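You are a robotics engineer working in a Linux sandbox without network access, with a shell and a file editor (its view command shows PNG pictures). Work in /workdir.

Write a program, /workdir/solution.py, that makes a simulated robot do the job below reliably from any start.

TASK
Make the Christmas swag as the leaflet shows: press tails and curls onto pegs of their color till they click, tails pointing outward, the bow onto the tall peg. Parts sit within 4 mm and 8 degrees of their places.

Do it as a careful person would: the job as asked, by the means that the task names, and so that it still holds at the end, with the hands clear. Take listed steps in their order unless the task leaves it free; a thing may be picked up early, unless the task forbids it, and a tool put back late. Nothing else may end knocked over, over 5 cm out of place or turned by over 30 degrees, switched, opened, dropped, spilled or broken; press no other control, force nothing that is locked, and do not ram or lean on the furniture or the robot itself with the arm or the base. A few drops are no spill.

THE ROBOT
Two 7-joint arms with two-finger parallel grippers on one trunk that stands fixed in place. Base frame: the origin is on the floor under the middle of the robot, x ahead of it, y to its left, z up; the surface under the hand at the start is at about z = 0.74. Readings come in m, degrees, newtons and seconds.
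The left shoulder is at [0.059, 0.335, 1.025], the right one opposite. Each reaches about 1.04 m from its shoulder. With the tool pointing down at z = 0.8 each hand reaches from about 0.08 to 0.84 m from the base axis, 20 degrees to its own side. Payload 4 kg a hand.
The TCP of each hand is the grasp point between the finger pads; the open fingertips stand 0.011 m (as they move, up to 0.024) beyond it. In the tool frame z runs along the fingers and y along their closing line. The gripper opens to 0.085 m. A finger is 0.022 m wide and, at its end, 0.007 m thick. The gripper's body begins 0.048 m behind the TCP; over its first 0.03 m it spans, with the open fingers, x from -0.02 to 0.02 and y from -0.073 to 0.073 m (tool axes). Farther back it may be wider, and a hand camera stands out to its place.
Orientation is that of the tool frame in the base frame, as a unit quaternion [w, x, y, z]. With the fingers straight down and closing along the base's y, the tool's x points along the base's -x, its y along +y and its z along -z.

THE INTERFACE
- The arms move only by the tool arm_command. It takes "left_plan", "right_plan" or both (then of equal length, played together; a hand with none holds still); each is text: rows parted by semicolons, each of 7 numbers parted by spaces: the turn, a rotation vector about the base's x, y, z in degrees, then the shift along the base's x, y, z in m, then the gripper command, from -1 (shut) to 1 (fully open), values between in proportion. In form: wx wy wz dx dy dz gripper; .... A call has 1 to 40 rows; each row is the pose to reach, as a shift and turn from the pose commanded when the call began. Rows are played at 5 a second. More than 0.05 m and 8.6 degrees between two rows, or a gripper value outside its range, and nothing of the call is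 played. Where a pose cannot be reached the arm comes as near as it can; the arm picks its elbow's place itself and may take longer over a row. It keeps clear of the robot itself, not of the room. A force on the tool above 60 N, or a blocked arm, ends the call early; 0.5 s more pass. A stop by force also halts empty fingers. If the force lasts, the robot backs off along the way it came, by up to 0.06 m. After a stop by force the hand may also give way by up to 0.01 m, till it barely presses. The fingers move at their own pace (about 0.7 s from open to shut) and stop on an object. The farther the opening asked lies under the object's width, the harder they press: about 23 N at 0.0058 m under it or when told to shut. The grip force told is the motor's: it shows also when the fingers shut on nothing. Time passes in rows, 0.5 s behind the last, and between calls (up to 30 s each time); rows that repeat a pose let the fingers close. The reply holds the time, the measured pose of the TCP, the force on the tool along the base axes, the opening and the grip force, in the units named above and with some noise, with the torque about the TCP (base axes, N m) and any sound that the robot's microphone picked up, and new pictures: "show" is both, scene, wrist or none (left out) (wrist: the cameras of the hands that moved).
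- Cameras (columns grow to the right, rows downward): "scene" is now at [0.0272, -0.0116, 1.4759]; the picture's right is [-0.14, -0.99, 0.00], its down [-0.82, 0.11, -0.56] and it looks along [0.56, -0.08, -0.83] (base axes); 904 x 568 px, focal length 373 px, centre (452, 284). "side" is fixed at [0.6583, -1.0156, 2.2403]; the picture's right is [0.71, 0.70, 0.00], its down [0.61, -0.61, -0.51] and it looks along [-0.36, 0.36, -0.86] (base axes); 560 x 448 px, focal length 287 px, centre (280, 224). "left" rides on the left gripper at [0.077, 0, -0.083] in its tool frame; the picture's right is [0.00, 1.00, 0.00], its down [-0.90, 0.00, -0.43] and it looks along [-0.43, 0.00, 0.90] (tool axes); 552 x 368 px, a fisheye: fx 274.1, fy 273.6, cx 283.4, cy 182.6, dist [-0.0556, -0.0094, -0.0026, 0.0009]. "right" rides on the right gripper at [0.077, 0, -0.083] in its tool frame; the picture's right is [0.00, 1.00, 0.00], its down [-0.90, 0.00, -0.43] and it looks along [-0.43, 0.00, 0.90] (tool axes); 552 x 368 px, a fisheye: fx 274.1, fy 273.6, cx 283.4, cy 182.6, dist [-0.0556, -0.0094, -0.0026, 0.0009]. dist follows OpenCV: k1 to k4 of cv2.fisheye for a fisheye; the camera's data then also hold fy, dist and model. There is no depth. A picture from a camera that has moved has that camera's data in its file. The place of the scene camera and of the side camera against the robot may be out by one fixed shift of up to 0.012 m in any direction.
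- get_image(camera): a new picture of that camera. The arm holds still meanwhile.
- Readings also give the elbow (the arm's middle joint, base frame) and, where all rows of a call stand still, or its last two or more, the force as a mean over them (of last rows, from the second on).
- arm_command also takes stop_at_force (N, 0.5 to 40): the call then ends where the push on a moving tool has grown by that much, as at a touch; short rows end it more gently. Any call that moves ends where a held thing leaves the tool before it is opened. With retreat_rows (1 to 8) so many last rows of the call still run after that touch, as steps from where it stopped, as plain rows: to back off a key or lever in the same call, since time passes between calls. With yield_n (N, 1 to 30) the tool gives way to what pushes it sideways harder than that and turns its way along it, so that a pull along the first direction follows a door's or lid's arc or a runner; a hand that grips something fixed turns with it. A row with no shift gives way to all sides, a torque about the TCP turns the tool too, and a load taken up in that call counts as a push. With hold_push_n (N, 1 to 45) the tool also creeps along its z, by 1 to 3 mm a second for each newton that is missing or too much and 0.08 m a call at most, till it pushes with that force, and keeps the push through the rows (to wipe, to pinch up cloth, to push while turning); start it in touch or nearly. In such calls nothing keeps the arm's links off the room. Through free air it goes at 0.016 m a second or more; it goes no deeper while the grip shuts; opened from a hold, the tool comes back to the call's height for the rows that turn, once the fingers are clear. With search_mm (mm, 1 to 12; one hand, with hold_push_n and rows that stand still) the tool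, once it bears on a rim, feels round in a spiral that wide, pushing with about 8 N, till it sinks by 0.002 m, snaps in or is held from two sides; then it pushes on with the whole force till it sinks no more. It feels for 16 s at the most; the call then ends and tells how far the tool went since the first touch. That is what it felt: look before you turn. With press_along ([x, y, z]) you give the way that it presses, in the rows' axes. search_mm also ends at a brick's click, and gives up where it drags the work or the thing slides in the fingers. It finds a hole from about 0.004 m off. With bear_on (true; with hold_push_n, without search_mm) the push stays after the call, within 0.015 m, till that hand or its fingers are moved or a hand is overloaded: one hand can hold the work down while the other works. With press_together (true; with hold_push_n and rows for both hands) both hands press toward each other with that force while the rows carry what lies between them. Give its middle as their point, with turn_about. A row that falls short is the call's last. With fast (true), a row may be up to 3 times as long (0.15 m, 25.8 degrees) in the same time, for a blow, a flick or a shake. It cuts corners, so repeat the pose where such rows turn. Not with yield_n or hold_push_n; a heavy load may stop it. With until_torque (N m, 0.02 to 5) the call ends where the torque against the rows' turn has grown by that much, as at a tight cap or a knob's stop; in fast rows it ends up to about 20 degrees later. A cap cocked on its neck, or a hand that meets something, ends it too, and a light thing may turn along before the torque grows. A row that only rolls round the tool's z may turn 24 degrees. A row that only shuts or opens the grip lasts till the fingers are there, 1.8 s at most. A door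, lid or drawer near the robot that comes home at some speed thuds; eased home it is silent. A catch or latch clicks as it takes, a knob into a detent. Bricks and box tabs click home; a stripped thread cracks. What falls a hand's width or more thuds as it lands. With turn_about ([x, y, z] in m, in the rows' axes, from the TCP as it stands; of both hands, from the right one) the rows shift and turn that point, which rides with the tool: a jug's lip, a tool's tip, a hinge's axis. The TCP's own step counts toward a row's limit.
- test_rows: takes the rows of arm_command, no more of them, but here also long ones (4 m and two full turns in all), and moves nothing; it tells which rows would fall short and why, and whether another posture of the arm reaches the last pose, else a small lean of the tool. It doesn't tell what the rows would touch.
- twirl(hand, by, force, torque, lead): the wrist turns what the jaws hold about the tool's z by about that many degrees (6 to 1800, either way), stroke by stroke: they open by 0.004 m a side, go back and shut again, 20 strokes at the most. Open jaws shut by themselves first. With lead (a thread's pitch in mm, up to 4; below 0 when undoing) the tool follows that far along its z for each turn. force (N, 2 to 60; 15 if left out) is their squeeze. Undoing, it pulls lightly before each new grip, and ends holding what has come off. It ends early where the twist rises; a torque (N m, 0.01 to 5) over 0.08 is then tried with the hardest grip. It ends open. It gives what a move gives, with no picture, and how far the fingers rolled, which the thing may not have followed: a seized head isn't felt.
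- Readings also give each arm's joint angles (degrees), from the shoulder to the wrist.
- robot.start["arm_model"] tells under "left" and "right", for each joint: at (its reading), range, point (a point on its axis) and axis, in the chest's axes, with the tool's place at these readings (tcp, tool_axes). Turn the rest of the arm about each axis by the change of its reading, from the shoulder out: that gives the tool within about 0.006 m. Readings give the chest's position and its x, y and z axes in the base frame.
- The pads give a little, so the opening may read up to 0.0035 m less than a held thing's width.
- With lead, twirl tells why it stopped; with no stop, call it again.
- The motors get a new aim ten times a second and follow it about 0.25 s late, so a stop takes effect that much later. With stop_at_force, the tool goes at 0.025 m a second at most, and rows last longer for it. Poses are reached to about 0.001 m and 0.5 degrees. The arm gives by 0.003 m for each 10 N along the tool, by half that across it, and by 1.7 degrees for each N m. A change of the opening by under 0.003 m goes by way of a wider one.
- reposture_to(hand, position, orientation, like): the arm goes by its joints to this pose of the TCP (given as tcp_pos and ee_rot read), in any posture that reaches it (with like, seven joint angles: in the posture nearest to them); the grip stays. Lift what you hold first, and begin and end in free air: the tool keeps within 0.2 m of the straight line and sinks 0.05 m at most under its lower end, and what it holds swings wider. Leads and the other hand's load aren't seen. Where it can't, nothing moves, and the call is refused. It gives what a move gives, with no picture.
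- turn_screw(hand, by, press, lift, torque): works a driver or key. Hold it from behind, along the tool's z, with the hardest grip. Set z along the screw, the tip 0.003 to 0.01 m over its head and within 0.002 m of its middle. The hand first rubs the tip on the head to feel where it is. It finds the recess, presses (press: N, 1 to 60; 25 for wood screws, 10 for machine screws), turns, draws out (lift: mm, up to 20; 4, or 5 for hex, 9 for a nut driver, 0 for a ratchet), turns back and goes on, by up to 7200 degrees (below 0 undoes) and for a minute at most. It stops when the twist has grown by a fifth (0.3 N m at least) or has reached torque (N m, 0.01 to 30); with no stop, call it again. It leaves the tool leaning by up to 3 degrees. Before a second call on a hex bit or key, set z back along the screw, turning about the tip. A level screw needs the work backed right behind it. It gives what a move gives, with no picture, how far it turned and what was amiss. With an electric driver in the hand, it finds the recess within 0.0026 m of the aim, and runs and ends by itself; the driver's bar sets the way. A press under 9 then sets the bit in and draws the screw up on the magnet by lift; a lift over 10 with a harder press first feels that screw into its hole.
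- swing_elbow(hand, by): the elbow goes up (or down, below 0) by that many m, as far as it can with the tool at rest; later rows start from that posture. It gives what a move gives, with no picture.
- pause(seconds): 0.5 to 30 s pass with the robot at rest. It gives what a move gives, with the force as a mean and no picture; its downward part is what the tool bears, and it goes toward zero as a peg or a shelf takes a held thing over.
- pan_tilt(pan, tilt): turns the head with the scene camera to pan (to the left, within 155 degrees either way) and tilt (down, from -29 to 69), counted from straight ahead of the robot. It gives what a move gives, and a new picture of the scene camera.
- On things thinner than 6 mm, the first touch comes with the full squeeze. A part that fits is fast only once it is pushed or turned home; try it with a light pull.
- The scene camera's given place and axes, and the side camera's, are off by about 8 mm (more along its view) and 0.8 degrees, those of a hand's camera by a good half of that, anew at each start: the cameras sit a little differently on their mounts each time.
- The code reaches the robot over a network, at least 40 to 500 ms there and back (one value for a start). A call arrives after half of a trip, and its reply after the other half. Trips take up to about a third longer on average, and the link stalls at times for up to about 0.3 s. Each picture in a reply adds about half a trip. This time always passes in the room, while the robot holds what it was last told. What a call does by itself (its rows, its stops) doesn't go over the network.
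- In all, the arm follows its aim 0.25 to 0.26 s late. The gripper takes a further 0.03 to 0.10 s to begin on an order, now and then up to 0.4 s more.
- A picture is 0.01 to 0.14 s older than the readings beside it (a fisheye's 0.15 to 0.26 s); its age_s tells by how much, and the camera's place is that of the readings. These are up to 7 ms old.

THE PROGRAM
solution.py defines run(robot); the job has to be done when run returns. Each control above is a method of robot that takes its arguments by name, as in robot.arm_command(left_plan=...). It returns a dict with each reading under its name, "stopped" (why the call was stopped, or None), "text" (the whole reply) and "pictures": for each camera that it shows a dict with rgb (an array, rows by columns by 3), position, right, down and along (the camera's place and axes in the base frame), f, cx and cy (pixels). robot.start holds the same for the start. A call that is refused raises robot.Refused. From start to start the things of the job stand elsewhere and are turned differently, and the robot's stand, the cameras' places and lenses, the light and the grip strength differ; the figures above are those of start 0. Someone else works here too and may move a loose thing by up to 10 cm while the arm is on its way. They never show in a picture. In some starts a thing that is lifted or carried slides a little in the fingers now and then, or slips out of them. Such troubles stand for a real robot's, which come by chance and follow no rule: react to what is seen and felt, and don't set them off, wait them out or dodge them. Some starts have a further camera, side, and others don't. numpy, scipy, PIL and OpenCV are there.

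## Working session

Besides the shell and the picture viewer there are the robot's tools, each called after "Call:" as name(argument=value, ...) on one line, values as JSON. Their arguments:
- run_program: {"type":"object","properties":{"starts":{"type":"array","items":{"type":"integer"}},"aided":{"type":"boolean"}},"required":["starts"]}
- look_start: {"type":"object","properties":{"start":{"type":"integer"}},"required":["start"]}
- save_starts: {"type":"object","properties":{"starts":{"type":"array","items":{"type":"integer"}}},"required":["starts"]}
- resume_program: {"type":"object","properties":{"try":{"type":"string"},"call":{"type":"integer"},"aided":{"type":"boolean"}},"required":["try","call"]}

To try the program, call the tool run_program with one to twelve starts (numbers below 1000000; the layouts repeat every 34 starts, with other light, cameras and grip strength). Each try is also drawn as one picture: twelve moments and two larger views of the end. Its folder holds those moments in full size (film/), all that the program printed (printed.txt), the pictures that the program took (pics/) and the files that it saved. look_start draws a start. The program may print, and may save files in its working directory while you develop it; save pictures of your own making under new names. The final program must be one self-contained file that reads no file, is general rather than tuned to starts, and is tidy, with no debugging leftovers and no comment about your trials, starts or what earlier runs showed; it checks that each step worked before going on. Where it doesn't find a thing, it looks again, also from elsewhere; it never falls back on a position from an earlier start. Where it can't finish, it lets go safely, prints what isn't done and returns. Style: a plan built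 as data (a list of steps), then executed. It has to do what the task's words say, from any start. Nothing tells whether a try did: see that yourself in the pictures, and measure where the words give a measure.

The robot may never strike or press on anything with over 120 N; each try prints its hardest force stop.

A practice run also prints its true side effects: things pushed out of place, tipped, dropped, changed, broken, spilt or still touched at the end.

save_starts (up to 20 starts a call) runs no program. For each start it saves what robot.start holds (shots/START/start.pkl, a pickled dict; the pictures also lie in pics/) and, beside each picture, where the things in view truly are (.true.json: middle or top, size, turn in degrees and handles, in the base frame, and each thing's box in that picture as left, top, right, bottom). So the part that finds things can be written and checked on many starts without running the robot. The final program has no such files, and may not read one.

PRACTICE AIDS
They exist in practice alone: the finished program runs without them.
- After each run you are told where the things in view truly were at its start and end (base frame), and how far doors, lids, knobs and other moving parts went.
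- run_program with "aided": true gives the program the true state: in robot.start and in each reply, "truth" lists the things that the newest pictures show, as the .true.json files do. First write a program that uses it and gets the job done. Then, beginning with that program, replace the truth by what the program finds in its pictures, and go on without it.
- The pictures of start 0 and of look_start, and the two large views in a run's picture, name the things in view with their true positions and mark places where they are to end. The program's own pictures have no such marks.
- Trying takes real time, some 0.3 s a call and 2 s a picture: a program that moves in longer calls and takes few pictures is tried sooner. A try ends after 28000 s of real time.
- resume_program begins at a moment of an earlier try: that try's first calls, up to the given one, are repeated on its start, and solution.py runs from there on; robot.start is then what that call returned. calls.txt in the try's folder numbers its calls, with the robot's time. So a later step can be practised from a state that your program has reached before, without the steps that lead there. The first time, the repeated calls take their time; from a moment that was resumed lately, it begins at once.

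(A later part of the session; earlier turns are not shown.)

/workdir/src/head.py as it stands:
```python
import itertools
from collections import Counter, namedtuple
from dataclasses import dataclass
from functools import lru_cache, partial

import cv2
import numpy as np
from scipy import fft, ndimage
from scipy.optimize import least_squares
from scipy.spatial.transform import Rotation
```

Call:
run_program(starts=[22], aided=true)

```text
start 22: the program ran to its end; ended at 234 s after 168 calls; force stops 0; side effects: none; picture: runs/011_start22/film.png
truly, at the start (base frame, m): wire tree frame middle [0.434, 0.099, 0.763], turned 95.0 degrees; dotted ribbon tails middle [0.324, 0.555, 0.757], turned -2.0 degrees; dotted ribbon tails middle [0.305, 0.732, 0.757], turned -37.0 degrees; dotted ribbon tails middle [0.453, 0.48, 0.757], turned -1.0 degrees; dotted ribbon tails middle [0.467, 0.653, 0.757], turned -2.0 degrees; striped ribbon tails middle [0.294, -0.309, 0.757], turned -68.0 degrees; striped ribbon tails middle [0.333, -0.487, 0.757], turned 5.0 degrees; striped ribbon tails middle [0.483, -0.351, 0.757], turned 6.0 degrees; striped ribbon tails middle [0.468, -0.528, 0.757], turned 0.0 degrees; jute curl bundle middle [0.57, 0.683, 0.779], turned -172.0 degrees; jute curl bundle middle [0.654, 0.711, 0.779], turned -74.0 degrees; jute curl bundle middle [0.762, 0.517, 0.779], turned 85.0 degrees; jute curl bundle middle [0.58, 0.596, 0.779], turned 73.0 degrees; red mesh curl bundle middle [0.717, -0.363, 0.779], turned -169.0 degrees; red mesh curl bundle middle [0.424, -0.221, 0.779], turned 7.0 degrees; red mesh curl bundle middle [0.677, -0.25, 0.779], turned -7.0 degrees
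truly, at the end (base frame, m): wire tree frame middle [0.434, 0.099, 0.763], turned 95.0 degrees; dotted ribbon tails middle [0.324, 0.555, 0.757], turned -2.0 degrees; dotted ribbon tails middle [0.305, 0.732, 0.757], turned -37.0 degrees; dotted ribbon tails middle [0.453, 0.48, 0.757], turned -1.0 degrees; dotted ribbon tails middle [0.467, 0.653, 0.757], turned -2.0 degrees; striped ribbon tails middle [0.294, -0.309, 0.757], turned -68.0 degrees; striped ribbon tails middle [0.333, -0.487, 0.757], turned 5.0 degrees; striped ribbon tails middle [0.483, -0.351, 0.757], turned 6.0 degrees; striped ribbon tails middle [0.468, -0.528, 0.757], turned 0.0 degrees; jute curl bundle middle [0.57, 0.683, 0.779], turned -172.0 degrees; jute curl bundle middle [0.654, 0.711, 0.779], turned -74.0 degrees; jute curl bundle middle [0.762, 0.517, 0.779], turned 85.0 degrees; jute curl bundle middle [0.58, 0.596, 0.779], turned 73.0 degrees; red mesh curl bundle middle [0.717, -0.363, 0.779], turned -169.0 degrees; red mesh curl bundle middle [0.424, -0.221, 0.779], turned 7.0 degrees; red mesh curl bundle middle [0.677, -0.25, 0.779], turned -7.0 degrees
snaps 0 setbacks 1 clock 155.4 real 330 cpu 113
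```

```bash
cd /workdir; cat runs/011_start22/dev.txt | cut -c1-220
```

```text
   0.0 #0 STEP raise the left hand
   8.8 #3 STEP raise the right hand
  14.1 #6 STEP find the table, the leaflet and the frame
  15.4 #7 scene [ 0.218 -0.606  0.918  0.784] (0.4199 0.1073 0.7400 y94.6 t0)
  15.4 #7 STEP calibrate the left camera
  51.2 #19 calibrated left [ 0.4 -0.7 -3.8] [0.05 0.12 0.39] (0.4329 0.1122 0.7400 y95.0 t0)
  51.2 #19 STEP calibrate the right camera
  87.1 #31 calibrated right [ 3.3  2.8 -6.4] [-0.17 -0.15  0.25] (0.4316 0.1120 0.7400 y94.9 t0)
  87.1 #31 STEP measure the table
  99.0 #33 table [ 0.228      -0.60895082  0.928       0.78104918] leaflet (0.6531 0.2081 0.7400 y-10.4 t0)
  99.0 #33 STEP find the parts
 155.4 #50 !! arm_command None None ['right hand out of reach, approached as far as the arm can: row 4 (row 4: joint 1 at its end (1 is at the shoulder); short by 0.009 m and 1.0 degrees)']
 155.4 #50 SETBACK the right arm fell short
 155.4 #50 PRINT find the parts: the right arm fell short
 155.4 #50 REFUSED arm_command row 1 steps farther than a row can; nothing moved {'right_plan': '0.22047 0.00016 -7.68585 -0.08526 -0.00742 0.00047 1.00000'}
 155.4 #50 PRINT find the parts: row 1 steps farther than a row can; nothing moved
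 155.4 #50 REFUSED arm_command row 1 steps farther than a row can; nothing moved {'right_plan': '0.22047 0.00016 -7.68585 -0.08526 -0.00742 0.00047 1.00000'}
 155.4 #50 PRINT find the parts: row 1 steps farther than a row can; nothing moved
 155.4 #50 STEP press a dotted tail onto the green peg at -0.170, +0.123
 155.4 #50 REFUSED arm_command row 1 steps farther than a row can; nothing moved {'right_plan': '0.22047 0.00016 -7.68585 -0.08526 -0.00742 0.00047 1.00000; 0.14704 -0.00382 -10.76628 -0.12294 -0.01001 0.00031 1.00000; 0
 155.4 #50 PRINT press a dotted tail onto the green peg at -0.170, +0.123: row 1 steps farther than a row can; nothing moved
 155.4 #50 REFUSED arm_command row 1 steps farther than a row can; nothing moved {'right_plan': '0.22047 0.00016 -7.68585 -0.08526 -0.00742 0.00047 1.00000'}
 155.4 #50 PRINT press a dotted tail onto the green peg at -0.170, +0.123: row 1 steps farther than a row can; nothing moved
 155.4 #50 REFUSED arm_command row 1 steps farther than a row can; nothing moved {'right_plan': '0.22047 0.00016 -7.68585 -0.08526 -0.00742 0.00047 1.00000'}
 155.4 #50 PRINT press a dotted tail onto the green peg at -0.170, +0.123: row 1 steps farther than a row can; nothing moved
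 155.4 #50 REFUSED arm_command row 1 steps farther than a row can; nothing moved {'right_plan': '0.22047 0.00016 -7.68585 -0.08526 -0.00742 0.00047 1.00000'}
 155.4 #50 PRINT press a dotted tail onto the green peg at -0.170, +0.123: row 1 steps farther than a row can; nothing moved
 155.4 #50 REFUSED arm_command row 1 steps farther than a row can; nothing moved {'right_plan': '0.22047 0.00016 -7.68585 -0.08526 -0.00742 0.00047 1.00000'}
 155.4 #50 PRINT press a dotted tail onto the green peg at -0.170, +0.123: row 1 steps farther than a row can; nothing moved
 155.4 #50 REFUSED arm_command row 1 steps farther than a row can; nothing moved {'right_plan': '0.22047 0.00016 -7.68585 -0.08526 -0.00742 0.00047 1.00000'}
 155.4 #50 PRINT press a dotted tail onto the green peg at -0.170, +0.123: row 1 steps farther than a row can; nothing moved
 155.4 #50 STEP press a dotted tail onto the green peg at -0.170, -0.123
 155.4 #50 REFUSED arm_command row 1 steps farther than a row can; nothing moved {'right_plan': '0.22047 0.00016 -7.68585 -0.08526 -0.00742 0.00047 1.00000; 0.14704 -0.00382 -10.76628 -0.12294 -0.01001 0.00031 1.00000; 0
 155.4 #50 PRINT press a dotted tail onto the green peg at -0.170, -0.123: row 1 steps farther than a row can; nothing moved
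 155.4 #50 REFUSED arm_command row 1 steps farther than a row can; nothing moved {'right_plan': '0.22047 0.00016 -7.68585 -0.08526 -0.00742 0.00047 1.00000'}
 155.4 #50 PRINT press a dotted tail onto the green peg at -0.170, -0.123: row 1 steps farther than a row can; nothing moved
 155.4 #50 REFUSED arm_command row 1 steps farther than a row can; nothing moved {'right_plan': '0.22047 0.00016 -7.68585 -0.08526 -0.00742 0.00047 1.00000'}
 155.4 #50 PRINT press a dotted tail onto the green peg at -0.170, -0.123: row 1 steps farther than a row can; nothing moved
 155.4 #50 REFUSED arm_command row 1 steps farther than a row can; nothing moved {'right_plan': '0.22047 0.00016 -7.68585 -0.08526 -0.00742 0.00047 1.00000'}
 155.4 #50 PRINT press a dotted tail onto the green peg at -0.170, -0.123: row 1 steps farther than a row can; nothing moved
 155.4 #50 REFUSED arm_command row 1 steps farther than a row can; nothing moved {'right_plan': '0.22047 0.00016 -7.68585 -0.08526 -0.00742 0.00047 1.00000'}
 155.4 #50 PRINT press a dotted tail onto the green peg at -0.170, -0.123: row 1 steps farther than a row can; nothing moved
 155.4 #50 REFUSED arm_command row 1 steps farther than a row can; nothing moved {'right_plan': '0.22047 0.00016 -7.68585 -0.08526 -0.00742 0.00047 1.00000'}
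 155.4 #50 PRINT press a dotted tail onto the green peg at -0.170, -0.123: row 1 steps farther than a row can; nothing moved
 155.4 #50 STEP press a dotted tail onto the green peg at +0.105, +0.059
 155.4 #50 REFUSED arm_command row 1 steps farther than a row can; nothing moved {'right_plan': '0.22047 0.00016 -7.68585 -0.08526 -0.00742 0.00047 1.00000; 0.14704 -0.00382 -10.76628 -0.12294 -0.01001 0.00031 1.00000; 0
 155.4 #50 PRINT press a dotted tail onto the green peg at +0.105, +0.059: row 1 steps farther than a row can; nothing moved
 155.4 #50 REFUSED arm_command row 1 steps farther than a row can; nothing moved {'right_plan': '0.22047 0.00016 -7.68585 -0.08526 -0.00742 0.00047 1.00000'}
 155.4 #50 PRINT press a dotted tail onto the green peg at +0.105, +0.059: row 1 steps farther than a row can; nothing moved
 155.4 #50 REFUSED arm_command row 1 steps farther than a row can; nothing moved {'right_plan': '0.22047 0.00016 -7.68585 -0.08526 -0.00742 0.00047 1.00000'}
 155.4 #50 PRINT press a dotted tail onto the green peg at +0.105, +0.059: row 1 steps farther than a row can; nothing moved
 155.4 #50 REFUSED arm_command row 1 steps farther than a row can; nothing moved {'right_plan': '0.22047 0.00016 -7.68585 -0.08526 -0.00742 0.00047 1.00000'}
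 155.4 #50 PRINT press a dotted tail onto the green peg at +0.105, +0.059: row 1 steps farther than a row can; nothing moved
 155.4 #50 REFUSED arm_command row 1 steps farther than a row can; nothing moved {'right_plan': '0.22047 0.00016 -7.68585 -0.08526 -0.00742 0.00047 1.00000'}
 155.4 #50 PRINT press a dotted tail onto the green peg at +0.105, +0.059: row 1 steps farther than a row can; nothing moved
 155.4 #50 REFUSED arm_command row 1 steps farther than a row can; nothing moved {'right_plan': '0.22047 0.00016 -7.68585 -0.08526 -0.00742 0.00047 1.00000'}
 155.4 #50 PRINT press a dotted tail onto the green peg at +0.105, +0.059: row 1 steps farther than a row can; nothing moved
 155.4 #50 STEP press a dotted tail onto the green peg at +0.105, -0.059
 155.4 #50 REFUSED arm_command row 1 steps farther than a row can; nothing moved {'right_plan': '0.22047 0.00016 -7.68585 -0.08526 -0.00742 0.00047 1.00000; 0.14704 -0.00382 -10.76628 -0.12294 -0.01001 0.00031 1.00000; 0
 155.4 #50 PRINT press a dotted tail onto the green peg at +0.105, -0.059: row 1 steps farther than a row can; nothing moved
 155.4 #50 REFUSED arm_command row 1 steps farther than a row can; nothing moved {'right_plan': '0.22047 0.00016 -7.68585 -0.08526 -0.00742 0.00047 1.00000'}
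 155.4 #50 PRINT press a dotted tail onto the green peg at +0.105, -0.059: row 1 steps farther than a row can; nothing moved
 155.4 #50 REFUSED arm_command row 1 steps farther than a row can; nothing moved {'right_plan': '0.22047 0.00016 -7.68585 -0.08526 -0.00742 0.00047 1.00000'}
 155.4 #50 PRINT press a dotted tail onto the green peg at +0.105, -0.059: row 1 steps farther than a row can; nothing moved
 155.4 #50 REFUSED arm_command row 1 steps farther than a row can; nothing moved {'right_plan': '0.22047 0.00016 -7.68585 -0.08526 -0.00742 0.00047 1.00000'}
 155.4 #50 PRINT press a dotted tail onto the green peg at +0.105, -0.059: row 1 steps farther than a row can; nothing moved
 155.4 #50 REFUSED arm_command row 1 steps farther than a row can; nothing moved {'right_plan': '0.22047 0.00016 -7.68585 -0.08526 -0.00742 0.00047 1.00000'}
 155.4 #50 PRINT press a dotted tail onto the green peg at +0.105, -0.059: row 1 steps farther than a row can; nothing moved
 155.4 #50 REFUSED arm_command row 1 steps farther than a row can; nothing moved {'right_plan': '0.22047 0.00016 -7.68585 -0.08526 -0.00742 0.00047 1.00000'}
 155.4 #50 PRINT press a dotted tail onto the green peg at +0.105, -0.059: row 1 steps farther than a row can; nothing moved
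 155.4 #50 STEP press a striped tail onto the white peg at -0.220, +0.000
 155.4 #50   choose 4 right (0.4391 -0.3558 0.7400 y6.3 t0) sc0.93 cost1.0 twist [170. 296.] lean -0.0 -0.0 skew 0 
 155.4 #50 REFUSED arm_command row 1 steps farther than a row can; nothing moved {'right_plan': '0.22047 0.00016 -7.68585 -0.08526 -0.00742 0.00047 1.00000; 0.19849 -0.00394 -10.04691 -0.10652 -0.03901 -0.00878 1.00000; 
 155.4 #50 PRINT press a striped tail onto the white peg at -0.220, +0.000: row 1 steps farther than a row can; nothing moved
 155.4 #50 REFUSED arm_command row 1 steps farther than a row can; nothing moved {'right_plan': '0.22047 0.00016 -7.68585 -0.08526 -0.00742 0.00047 1.00000'}
 155.4 #50 PRINT press a striped tail onto the white peg at -0.220, +0.000: row 1 steps farther than a row can; nothing moved
 155.4 #50 REFUSED arm_command row 1 steps farther than a row can; nothing moved {'right_plan': '0.22047 0.00016 -7.68585 -0.08526 -0.00742 0.00047 1.00000'}
 155.4 #50 PRINT press a striped tail onto the white peg at -0.220, +0.000: row 1 steps farther than a row can; nothing moved
 155.4 #50 REFUSED arm_command row 1 steps farther than a row can; nothing moved {'right_plan': '0.22047 0.00016 -7.68585 -0.08526 -0.00742 0.00047 1.00000'}
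 155.4 #50 PRINT press a striped tail onto the white peg at -0.220, +0.000: row 1 steps farther than a row can; nothing moved
 155.4 #50 REFUSED arm_command row 1 steps farther than a row can; nothing moved {'right_plan': '0.22047 0.00016 -7.68585 -0.08526 -0.00742 0.00047 1.00000'}
 155.4 #50 PRINT press a striped tail onto the white peg at -0.220, +0.000: row 1 steps farther than a row can; nothing moved
 155.4 #50 REFUSED arm_command row 1 steps farther than a row can; nothing moved {'right_plan': '0.22047 0.00016 -7.68585 -0.08526 -0.00742 0.00047 1.00000'}
 155.4 #50 PRINT press a striped tail onto the white peg at -0.220, +0.000: row 1 steps farther than a row can; nothing moved
 155.4 #50 STEP press a striped tail onto the white peg at -0.047, +0.094
 155.4 #50   choose 4 right (0.2891 -0.4897 0.7400 y4.5 t0) sc0.95 cost2.3 twist [320. 239.] lean -0.0 -0.0 skew 0 
 155.4 #50 REFUSED arm_command row 1 steps farther than a row can; nothing moved {'right_plan': '0.22047 0.00016 -7.68585 -0.08526 -0.00742 0.00047 1.00000; 0.21202 -0.01270 -14.62378 -0.09507 -0.02343 -0.00309 1.00000; 
 155.4 #50 PRINT press a striped tail onto the white peg at -0.047, +0.094: row 1 steps farther than a row can; nothing moved
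 155.4 #50 REFUSED arm_command row 1 steps farther than a row can; nothing moved {'right_plan': '0.22047 0.00016 -7.68585 -0.08526 -0.00742 0.00047 1.00000'}
 155.4 #50 PRINT press a striped tail onto the white peg at -0.047, +0.094: row 1 steps farther than a row can; nothing moved
 155.4 #50 REFUSED arm_command row 1 steps farther than a row can; nothing moved {'right_plan': '0.22047 0.00016 -7.68585 -0.08526 -0.00742 0.00047 1.00000'}
 155.4 #50 PRINT press a striped tail onto the white peg at -0.047, +0.094: row 1 steps farther than a row can; nothing moved
 155.4 #50 REFUSED arm_command row 1 steps farther than a row can; nothing moved {'right_plan': '0.22047 0.00016 -7.68585 -0.08526 -0.00742 0.00047 1.00000'}
 155.4 #50 PRINT press a striped tail onto the white peg at -0.047, +0.094: row 1 steps farther than a row can; nothing moved
 155.4 #50 REFUSED arm_command row 1 steps farther than a row can; nothing moved {'right_plan': '0.22047 0.00016 -7.68585 -0.08526 -0.00742 0.00047 1.00000'}
 155.4 #50 PRINT press a striped tail onto the white peg at -0.047, +0.094: row 1 steps farther than a row can; nothing moved
 155.4 #50 REFUSED arm_command row 1 steps farther than a row can; nothing moved {'right_plan': '0.22047 0.00016 -7.68585 -0.08526 -0.00742 0.00047 1.00000'}
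 155.4 #50 PRINT press a striped tail onto the white peg at -0.047, +0.094: row 1 steps farther than a row can; nothing moved
 155.4 #50 STEP press a striped tail onto the white peg at -0.047, -0.094
 155.4 #50   choose 4 right (0.4391 -0.3558 0.7400 y6.3 t0) sc0.93 cost1.3 twist [170. 206.] lean -0.0 -0.0 skew 0 
 155.4 #50 REFUSED arm_command row 1 steps farther than a row can; nothing moved {'right_plan': '0.22047 0.00016 -7.68585 -0.08526 -0.00742 0.00047 1.00000; 0.19849 -0.00394 -10.04691 -0.10652 -0.03901 -0.00878 1.00000; 
 155.4 #50 PRINT press a striped tail onto the white peg at -0.047, -0.094: row 1 steps farther than a row can; nothing moved
 155.4 #50 REFUSED arm_command row 1 steps farther than a row can; nothing moved {'right_plan': '0.22047 0.00016 -7.68585 -0.08526 -0.00742 0.00047 1.00000'}
 155.4 #50 PRINT press a striped tail onto the white peg at -0.047, -0.094: row 1 steps farther than a row can; nothing moved
 155.4 #50 REFUSED arm_command row 1 steps farther than a row can; nothing moved {'right_plan': '0.22047 0.00016 -7.68585 -0.08526 -0.00742 0.00047 1.00000'}
 155.4 #50 PRINT press a striped tail onto the white peg at -0.047, -0.094: row 1 steps farther than a row can; nothing moved
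 155.4 #50 REFUSED arm_command row 1 steps farther than a row can; nothing moved {'right_plan': '0.22047 0.00016 -7.68585 -0.08526 -0.00742 0.00047 1.00000'}
 155.4 #50 PRINT press a striped tail onto the white peg at -0.047, -0.094: row 1 steps farther than a row can; nothing moved
 155.4 #50 REFUSED arm_command row 1 steps farther than a row can; nothing moved {'right_plan': '0.22047 0.00016 -7.68585 -0.08526 -0.00742 0.00047 1.00000'}
 155.4 #50 PRINT press a striped tail onto the white peg at -0.047, -0.094: row 1 steps farther than a row can; nothing moved
 155.4 #50 REFUSED arm_command row 1 steps farther than a row can; nothing moved {'right_plan': '0.22047 0.00016 -7.68585 -0.08526 -0.00742 0.00047 1.00000'}
 155.4 #50 PRINT press a striped tail onto the white peg at -0.047, -0.094: row 1 steps farther than a row can; nothing moved
 155.4 #50 STEP press a striped tail onto the white peg at +0.220, +0.000
 155.4 #50   choose 4 left (0.2763 -0.2689 0.7400 y-67.8 t0) sc0.95 cost1.0 twist [183. 276.] lean -0.0 -0.0 skew 0 
 155.4 #50 REFUSED arm_command row 1 steps farther than a row can; nothing moved {'right_plan': '0.22047 0.00016 -7.68585 -0.08526 -0.00742 0.00047 1.00000; -0.21673 0.68696 -12.36716 -0.10508 -0.04107 -0.00097 1.00000; 
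< truncated lines 116-173 >
...2047 0.00016 -7.68585 -0.08526 -0.00742 0.00047 1.00000'}
 155.4 #50 PRINT press a jute curl onto the tan peg at +0.162, +0.000: row 1 steps farther than a row can; nothing moved
 155.4 #50 REFUSED arm_command row 1 steps farther than a row can; nothing moved {'right_plan': '0.22047 0.00016 -7.68585 -0.08526 -0.00742 0.00047 1.00000'}
 155.4 #50 PRINT press a jute curl onto the tan peg at +0.162, +0.000: row 1 steps farther than a row can; nothing moved
 155.4 #50 REFUSED arm_command row 1 steps farther than a row can; nothing moved {'right_plan': '0.22047 0.00016 -7.68585 -0.08526 -0.00742 0.00047 1.00000'}
 155.4 #50 PRINT press a jute curl onto the tan peg at +0.162, +0.000: row 1 steps farther than a row can; nothing moved
 155.4 #50 STEP press a red curl onto the red peg at -0.085, +0.076
 155.4 #50   choose 6 right (0.4216 -0.2203 0.7400 y4.7 t0) sc0.83 cost0.0 twist [193. 225.] lean -0.0 -0.0 skew 0 
 155.4 #50 REFUSED arm_command row 1 steps farther than a row can; nothing moved {'right_plan': '0.22047 0.00016 -7.68585 -0.08526 -0.00742 0.00047 1.00000; -0.57666 1.21814 -10.48566 -0.11786 -0.02799 -0.00898 1.00000; 
 155.4 #50 PRINT press a red curl onto the red peg at -0.085, +0.076: row 1 steps farther than a row can; nothing moved
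 155.4 #50 REFUSED arm_command row 1 steps farther than a row can; nothing moved {'right_plan': '0.22047 0.00016 -7.68585 -0.08526 -0.00742 0.00047 1.00000'}
 155.4 #50 PRINT press a red curl onto the red peg at -0.085, +0.076: row 1 steps farther than a row can; nothing moved
 155.4 #50 REFUSED arm_command row 1 steps farther than a row can; nothing moved {'right_plan': '0.22047 0.00016 -7.68585 -0.08526 -0.00742 0.00047 1.00000'}
 155.4 #50 PRINT press a red curl onto the red peg at -0.085, +0.076: row 1 steps farther than a row can; nothing moved
 155.4 #50 REFUSED arm_command row 1 steps farther than a row can; nothing moved {'right_plan': '0.22047 0.00016 -7.68585 -0.08526 -0.00742 0.00047 1.00000'}
 155.4 #50 PRINT press a red curl onto the red peg at -0.085, +0.076: row 1 steps farther than a row can; nothing moved
 155.4 #50 REFUSED arm_command row 1 steps farther than a row can; nothing moved {'right_plan': '0.22047 0.00016 -7.68585 -0.08526 -0.00742 0.00047 1.00000'}
 155.4 #50 PRINT press a red curl onto the red peg at -0.085, +0.076: row 1 steps farther than a row can; nothing moved
 155.4 #50 REFUSED arm_command row 1 steps farther than a row can; nothing moved {'right_plan': '0.22047 0.00016 -7.68585 -0.08526 -0.00742 0.00047 1.00000'}
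 155.4 #50 PRINT press a red curl onto the red peg at -0.085, +0.076: row 1 steps farther than a row can; nothing moved
 155.4 #50 STEP press a red curl onto the red peg at -0.085, -0.076
 155.4 #50   choose 6 right (0.4216 -0.2203 0.7400 y4.7 t0) sc0.83 cost0.0 twist [193. 214.] lean -0.0 -0.0 skew 0 
 155.4 #50 REFUSED arm_command row 1 steps farther than a row can; nothing moved {'right_plan': '0.22047 0.00016 -7.68585 -0.08526 -0.00742 0.00047 1.00000; -0.57666 1.21814 -10.48566 -0.11786 -0.02799 -0.00898 1.00000; 
 155.4 #50 PRINT press a red curl onto the red peg at -0.085, -0.076: row 1 steps farther than a row can; nothing moved
 155.4 #50 REFUSED arm_command row 1 steps farther than a row can; nothing moved {'right_plan': '0.22047 0.00016 -7.68585 -0.08526 -0.00742 0.00047 1.00000'}
 155.4 #50 PRINT press a red curl onto the red peg at -0.085, -0.076: row 1 steps farther than a row can; nothing moved
 155.4 #50 REFUSED arm_command row 1 steps farther than a row can; nothing moved {'right_plan': '0.22047 0.00016 -7.68585 -0.08526 -0.00742 0.00047 1.00000'}
 155.4 #50 PRINT press a red curl onto the red peg at -0.085, -0.076: row 1 steps farther than a row can; nothing moved
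 155.4 #50 REFUSED arm_command row 1 steps farther than a row can; nothing moved {'right_plan': '0.22047 0.00016 -7.68585 -0.08526 -0.00742 0.00047 1.00000'}
 155.4 #50 PRINT press a red curl onto the red peg at -0.085, -0.076: row 1 steps farther than a row can; nothing moved
 155.4 #50 REFUSED arm_command row 1 steps farther than a row can; nothing moved {'right_plan': '0.22047 0.00016 -7.68585 -0.08526 -0.00742 0.00047 1.00000'}
 155.4 #50 PRINT press a red curl onto the red peg at -0.085, -0.076: row 1 steps farther than a row can; nothing moved
 155.4 #50 REFUSED arm_command row 1 steps farther than a row can; nothing moved {'right_plan': '0.22047 0.00016 -7.68585 -0.08526 -0.00742 0.00047 1.00000'}
 155.4 #50 PRINT press a red curl onto the red peg at -0.085, -0.076: row 1 steps farther than a row can; nothing moved
 155.4 #50 STEP press a red curl onto the red peg at -0.015, +0.061
 155.4 #50   choose 6 right (0.4216 -0.2203 0.7400 y4.7 t0) sc0.83 cost0.0 twist [193. 229.] lean -0.0 -0.0 skew 0 
 155.4 #50 REFUSED arm_command row 1 steps farther than a row can; nothing moved {'right_plan': '0.22047 0.00016 -7.68585 -0.08526 -0.00742 0.00047 1.00000; -0.57666 1.21814 -10.48566 -0.11786 -0.02799 -0.00898 1.00000; 
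 155.4 #50 PRINT press a red curl onto the red peg at -0.015, +0.061: row 1 steps farther than a row can; nothing moved
 155.4 #50 REFUSED arm_command row 1 steps farther than a row can; nothing moved {'right_plan': '0.22047 0.00016 -7.68585 -0.08526 -0.00742 0.00047 1.00000'}
 155.4 #50 PRINT press a red curl onto the red peg at -0.015, +0.061: row 1 steps farther than a row can; nothing moved
 155.4 #50 REFUSED arm_command row 1 steps farther than a row can; nothing moved {'right_plan': '0.22047 0.00016 -7.68585 -0.08526 -0.00742 0.00047 1.00000'}
 155.4 #50 PRINT press a red curl onto the red peg at -0.015, +0.061: row 1 steps farther than a row can; nothing moved
 155.4 #50 REFUSED arm_command row 1 steps farther than a row can; nothing moved {'right_plan': '0.22047 0.00016 -7.68585 -0.08526 -0.00742 0.00047 1.00000'}
 155.4 #50 PRINT press a red curl onto the red peg at -0.015, +0.061: row 1 steps farther than a row can; nothing moved
 155.4 #50 REFUSED arm_command row 1 steps farther than a row can; nothing moved {'right_plan': '0.22047 0.00016 -7.68585 -0.08526 -0.00742 0.00047 1.00000'}
 155.4 #50 PRINT press a red curl onto the red peg at -0.015, +0.061: row 1 steps farther than a row can; nothing moved
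 155.4 #50 REFUSED arm_command row 1 steps farther than a row can; nothing moved {'right_plan': '0.22047 0.00016 -7.68585 -0.08526 -0.00742 0.00047 1.00000'}
 155.4 #50 PRINT press a red curl onto the red peg at -0.015, +0.061: row 1 steps farther than a row can; nothing moved
 155.4 #50 STEP press a red curl onto the red peg at -0.015, -0.061
 155.4 #50   choose 6 right (0.4216 -0.2203 0.7400 y4.7 t0) sc0.83 cost0.0 twist [193. 220.] lean -0.0 -0.0 skew 0 
 155.4 #50 REFUSED arm_command row 1 steps farther than a row can; nothing moved {'right_plan': '0.22047 0.00016 -7.68585 -0.08526 -0.00742 0.00047 1.00000; -0.57666 1.21814 -10.48566 -0.11786 -0.02799 -0.00898 1.00000; 
 155.4 #50 PRINT press a red curl onto the red peg at -0.015, -0.061: row 1 steps farther than a row can; nothing moved
 155.4 #50 REFUSED arm_command row 1 steps farther than a row can; nothing moved {'right_plan': '0.22047 0.00016 -7.68585 -0.08526 -0.00742 0.00047 1.00000'}
 155.4 #50 PRINT press a red curl onto the red peg at -0.015, -0.061: row 1 steps farther than a row can; nothing moved
 155.4 #50 REFUSED arm_command row 1 steps farther than a row can; nothing moved {'right_plan': '0.22047 0.00016 -7.68585 -0.08526 -0.00742 0.00047 1.00000'}
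 155.4 #50 PRINT press a red curl onto the red peg at -0.015, -0.061: row 1 steps farther than a row can; nothing moved
 155.4 #50 REFUSED arm_command row 1 steps farther than a row can; nothing moved {'right_plan': '0.22047 0.00016 -7.68585 -0.08526 -0.00742 0.00047 1.00000'}
 155.4 #50 PRINT press a red curl onto the red peg at -0.015, -0.061: row 1 steps farther than a row can; nothing moved
 155.4 #50 REFUSED arm_command row 1 steps farther than a row can; nothing moved {'right_plan': '0.22047 0.00016 -7.68585 -0.08526 -0.00742 0.00047 1.00000'}
 155.4 #50 PRINT press a red curl onto the red peg at -0.015, -0.061: row 1 steps farther than a row can; nothing moved
 155.4 #50 REFUSED arm_command row 1 steps farther than a row can; nothing moved {'right_plan': '0.22047 0.00016 -7.68585 -0.08526 -0.00742 0.00047 1.00000'}
 155.4 #50 PRINT press a red curl onto the red peg at -0.015, -0.061: row 1 steps farther than a row can; nothing moved
 155.4 #50 STEP press a red curl onto the red peg at +0.055, +0.056
 155.4 #50   choose 6 right (0.4216 -0.2203 0.7400 y4.7 t0) sc0.83 cost0.0 twist [193. 233.] lean -0.0 -0.0 skew 0 
 155.4 #50 REFUSED arm_command row 1 steps farther than a row can; nothing moved {'right_plan': '0.22047 0.00016 -7.68585 -0.08526 -0.00742 0.00047 1.00000; -0.57666 1.21814 -10.48566 -0.11786 -0.02799 -0.00898 1.00000; 
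 155.4 #50 PRINT press a red curl onto the red peg at +0.055, +0.056: row 1 steps farther than a row can; nothing moved
 155.4 #50 REFUSED arm_command row 1 steps farther than a row can; nothing moved {'right_plan': '0.22047 0.00016 -7.68585 -0.08526 -0.00742 0.00047 1.00000'}
 155.4 #50 PRINT press a red curl onto the red peg at +0.055, +0.056: row 1 steps farther than a row can; nothing moved
 155.4 #50 REFUSED arm_command row 1 steps farther than a row can; nothing moved {'right_plan': '0.22047 0.00016 -7.68585 -0.08526 -0.00742 0.00047 1.00000'}
 155.4 #50 PRINT press a red curl onto the red peg at +0.055, +0.056: row 1 steps farther than a row can; nothing moved
 155.4 #50 REFUSED arm_command row 1 steps farther than a row can; nothing moved {'right_plan': '0.22047 0.00016 -7.68585 -0.08526 -0.00742 0.00047 1.00000'}
 155.4 #50 PRINT press a red curl onto the red peg at +0.055, +0.056: row 1 steps farther than a row can; nothing moved
 155.4 #50 REFUSED arm_command row 1 steps farther than a row can; nothing moved {'right_plan': '0.22047 0.00016 -7.68585 -0.08526 -0.00742 0.00047 1.00000'}
 155.4 #50 PRINT press a red curl onto the red peg at +0.055, +0.056: row 1 steps farther than a row can; nothing moved
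 155.4 #50 REFUSED arm_command row 1 steps farther than a row can; nothing moved {'right_plan': '0.22047 0.00016 -7.68585 -0.08526 -0.00742 0.00047 1.00000'}
 155.4 #50 PRINT press a red curl onto the red peg at +0.055, +0.056: row 1 steps farther than a row can; nothing moved
 155.4 #50 STEP press a red curl onto the red peg at +0.055, -0.056
 155.4 #50   choose 6 right (0.4216 -0.2203 0.7400 y4.7 t0) sc0.83 cost0.0 twist [193. 225.] lean -0.0 -0.0 skew 0 
 155.4 #50 REFUSED arm_command row 1 steps farther than a row can; nothing moved {'right_plan': '0.22047 0.00016 -7.68585 -0.08526 -0.00742 0.00047 1.00000; -0.57666 1.21814 -10.48566 -0.11786 -0.02799 -0.00898 1.00000; 
 155.4 #50 PRINT press a red curl onto the red peg at +0.055, -0.056: row 1 steps farther than a row can; nothing moved
 155.4 #50 REFUSED arm_command row 1 steps farther than a row can; nothing moved {'right_plan': '0.22047 0.00016 -7.68585 -0.08526 -0.00742 0.00047 1.00000'}
 155.4 #50 PRINT press a red curl onto the red peg at +0.055, -0.056: row 1 steps farther than a row can; nothing moved
 155.4 #50 REFUSED arm_command row 1 steps farther than a row can; nothing moved {'right_plan': '0.22047 0.00016 -7.68585 -0.08526 -0.00742 0.00047 1.00000'}
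 155.4 #50 PRINT press a red curl onto the red peg at +0.055, -0.056: row 1 steps farther than a row can; nothing moved
 155.4 #50 REFUSED arm_command row 1 steps farther than a row can; nothing moved {'right_plan': '0.22047 0.00016 -7.68585 -0.08526 -0.00742 0.00047 1.00000'}
 155.4 #50 PRINT press a red curl onto the red peg at +0.055, -0.056: row 1 steps farther than a row can; nothing moved
 155.4 #50 REFUSED arm_command row 1 steps farther than a row can; nothing moved {'right_plan': '0.22047 0.00016 -7.68585 -0.08526 -0.00742 0.00047 1.00000'}
 155.4 #50 PRINT press a red curl onto the red peg at +0.055, -0.056: row 1 steps farther than a row can; nothing moved
 155.4 #50 REFUSED arm_command row 1 steps farther than a row can; nothing moved {'right_plan': '0.22047 0.00016 -7.68585 -0.08526 -0.00742 0.00047 1.00000'}
 155.4 #50 PRINT press a red curl onto the red peg at +0.055, -0.056: row 1 steps farther than a row can; nothing moved
 155.4 #50 STEP press a bow onto the tall peg at -0.160, +0.000
 155.4 #50   choose 1 right (0.8317 -0.1626 0.7400 y-50.6 t0) sc0.83 cost5.8 twist [144. 195.] lean 40.0 40.0 skew 0 STAGE (0.5560 0.4220 0.7400 y-45.0 t0)
 155.4 #50 REFUSED arm_command row 1 steps farther than a row can; nothing moved {'right_plan': '0.22047 0.00016 -7.68585 -0.08526 -0.00742 0.00047 1.00000; 1.41093 -1.78412 -6.09686 -0.05723 -0.03122 -0.00669 1.00000; 2
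 155.4 #50 PRINT press a bow onto the tall peg at -0.160, +0.000: row 1 steps farther than a row can; nothing moved
 155.4 #50 REFUSED arm_command row 1 steps farther than a row can; nothing moved {'right_plan': '0.22047 0.00016 -7.68585 -0.08526 -0.00742 0.00047 1.00000'}
 155.4 #50 PRINT press a bow onto the tall peg at -0.160, +0.000: row 1 steps farther than a row can; nothing moved
 155.4 #50 REFUSED arm_command row 1 steps farther than a row can; nothing moved {'right_plan': '0.22047 0.00016 -7.68585 -0.08526 -0.00742 0.00047 1.00000'}
 155.4 #50 PRINT press a bow onto the tall peg at -0.160, +0.000: row 1 steps farther than a row can; nothing moved
 155.4 #50 REFUSED arm_command row 1 steps farther than a row can; nothing moved {'right_plan': '0.22047 0.00016 -7.68585 -0.08526 -0.00742 0.00047 1.00000'}
 155.4 #50 PRINT press a bow onto the tall peg at -0.160, +0.000: row 1 steps farther than a row can; nothing moved
 155.4 #50 REFUSED arm_command row 1 steps farther than a row can; nothing moved {'right_plan': '0.22047 0.00016 -7.68585 -0.08526 -0.00742 0.00047 1.00000'}
 155.4 #50 PRINT press a bow onto the tall peg at -0.160, +0.000: row 1 steps farther than a row can; nothing moved
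 155.4 #50 REFUSED arm_command row 1 steps farther than a row can; nothing moved {'right_plan': '0.22047 0.00016 -7.68585 -0.08526 -0.00742 0.00047 1.00000'}
 155.4 #50 PRINT press a bow onto the tall peg at -0.160, +0.000: row 1 steps farther than a row can; nothing moved
 155.4 #50 STEP clear the hands
 155.4 #50 REFUSED arm_command row 1 steps farther than a row can; nothing moved {'right_plan': '0.22047 0.00016 -7.68585 -0.08526 -0.00742 0.00047 1.00000; -0.21673 0.68696 -12.36716 -0.10508 -0.04107 -0.00097 1.00000; 
 155.4 #50 PRINT clear the hands: row 1 steps farther than a row can; nothing moved
 155.4 #50 REFUSED arm_command row 1 steps farther than a row can; nothing moved {'right_plan': '0.22047 0.00016 -7.68585 -0.08526 -0.00742 0.00047 1.00000'}
 155.4 #50 PRINT clear the hands: row 1 steps farther than a row can; nothing moved
 155.4 #50 PRINT Not done: find the parts (row 1 steps farther than a row can; nothing moved); press a dotted tail onto the green peg at -0.170, +0.123 (row 1 steps farther than a row can; nothing moved); press a dotted 
```

```bash
cd /workdir; ls; wc -l src/*.py; cat build.sh
```

```text
ba.py
build.sh
cal0.pkl
cal10.pkl
cal2.py
cal8.pkl
curlq.npy
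elbow.pkl
ex
fitcurl.py
geo.py
maps.pkl
mkascii.py
mkmaps.py
mont.py
ov.py
pics
rows.pkl
runs
scene1.pkl
scenes.pkl
scenes2.pkl
shots
solution.py
src
start0
sweep.pkl
sweep.py
t1.py
t10.py
t11.py
t12.py
t13.py
t2.py
t3.py
t4.py
t5.py
t6.py
t7.py
t8.py
t9.py
v
  114 src/dev.py
   11 src/head.py
  170 src/p0_maps.py
  243 src/p1_shapes.py
  312 src/p2_vision.py
  161 src/p3_arms.py
  301 src/p4_world.py
  363 src/p5_job.py
 1675 total
#!/bin/bash
# ./build.sh [dev [LIMIT]]
cd /workdir/src
{ cat head.py p0_maps.py; for f in p1_shapes p2_vision p3_arms p4_world p5_job; do [ $f = p1_shapes ] && echo || { echo; echo; }; cat $f.py; done
  if [ "$1" = dev ]; then cat dev.py; echo "LIMIT = ${2:-99}"; [ -n "$3" ] && cat $3; fi; } > ../solution.py
python3 -c "import ast;ast.parse(open('/workdir/solution.py').read())" && wc -l ../solution.py
```

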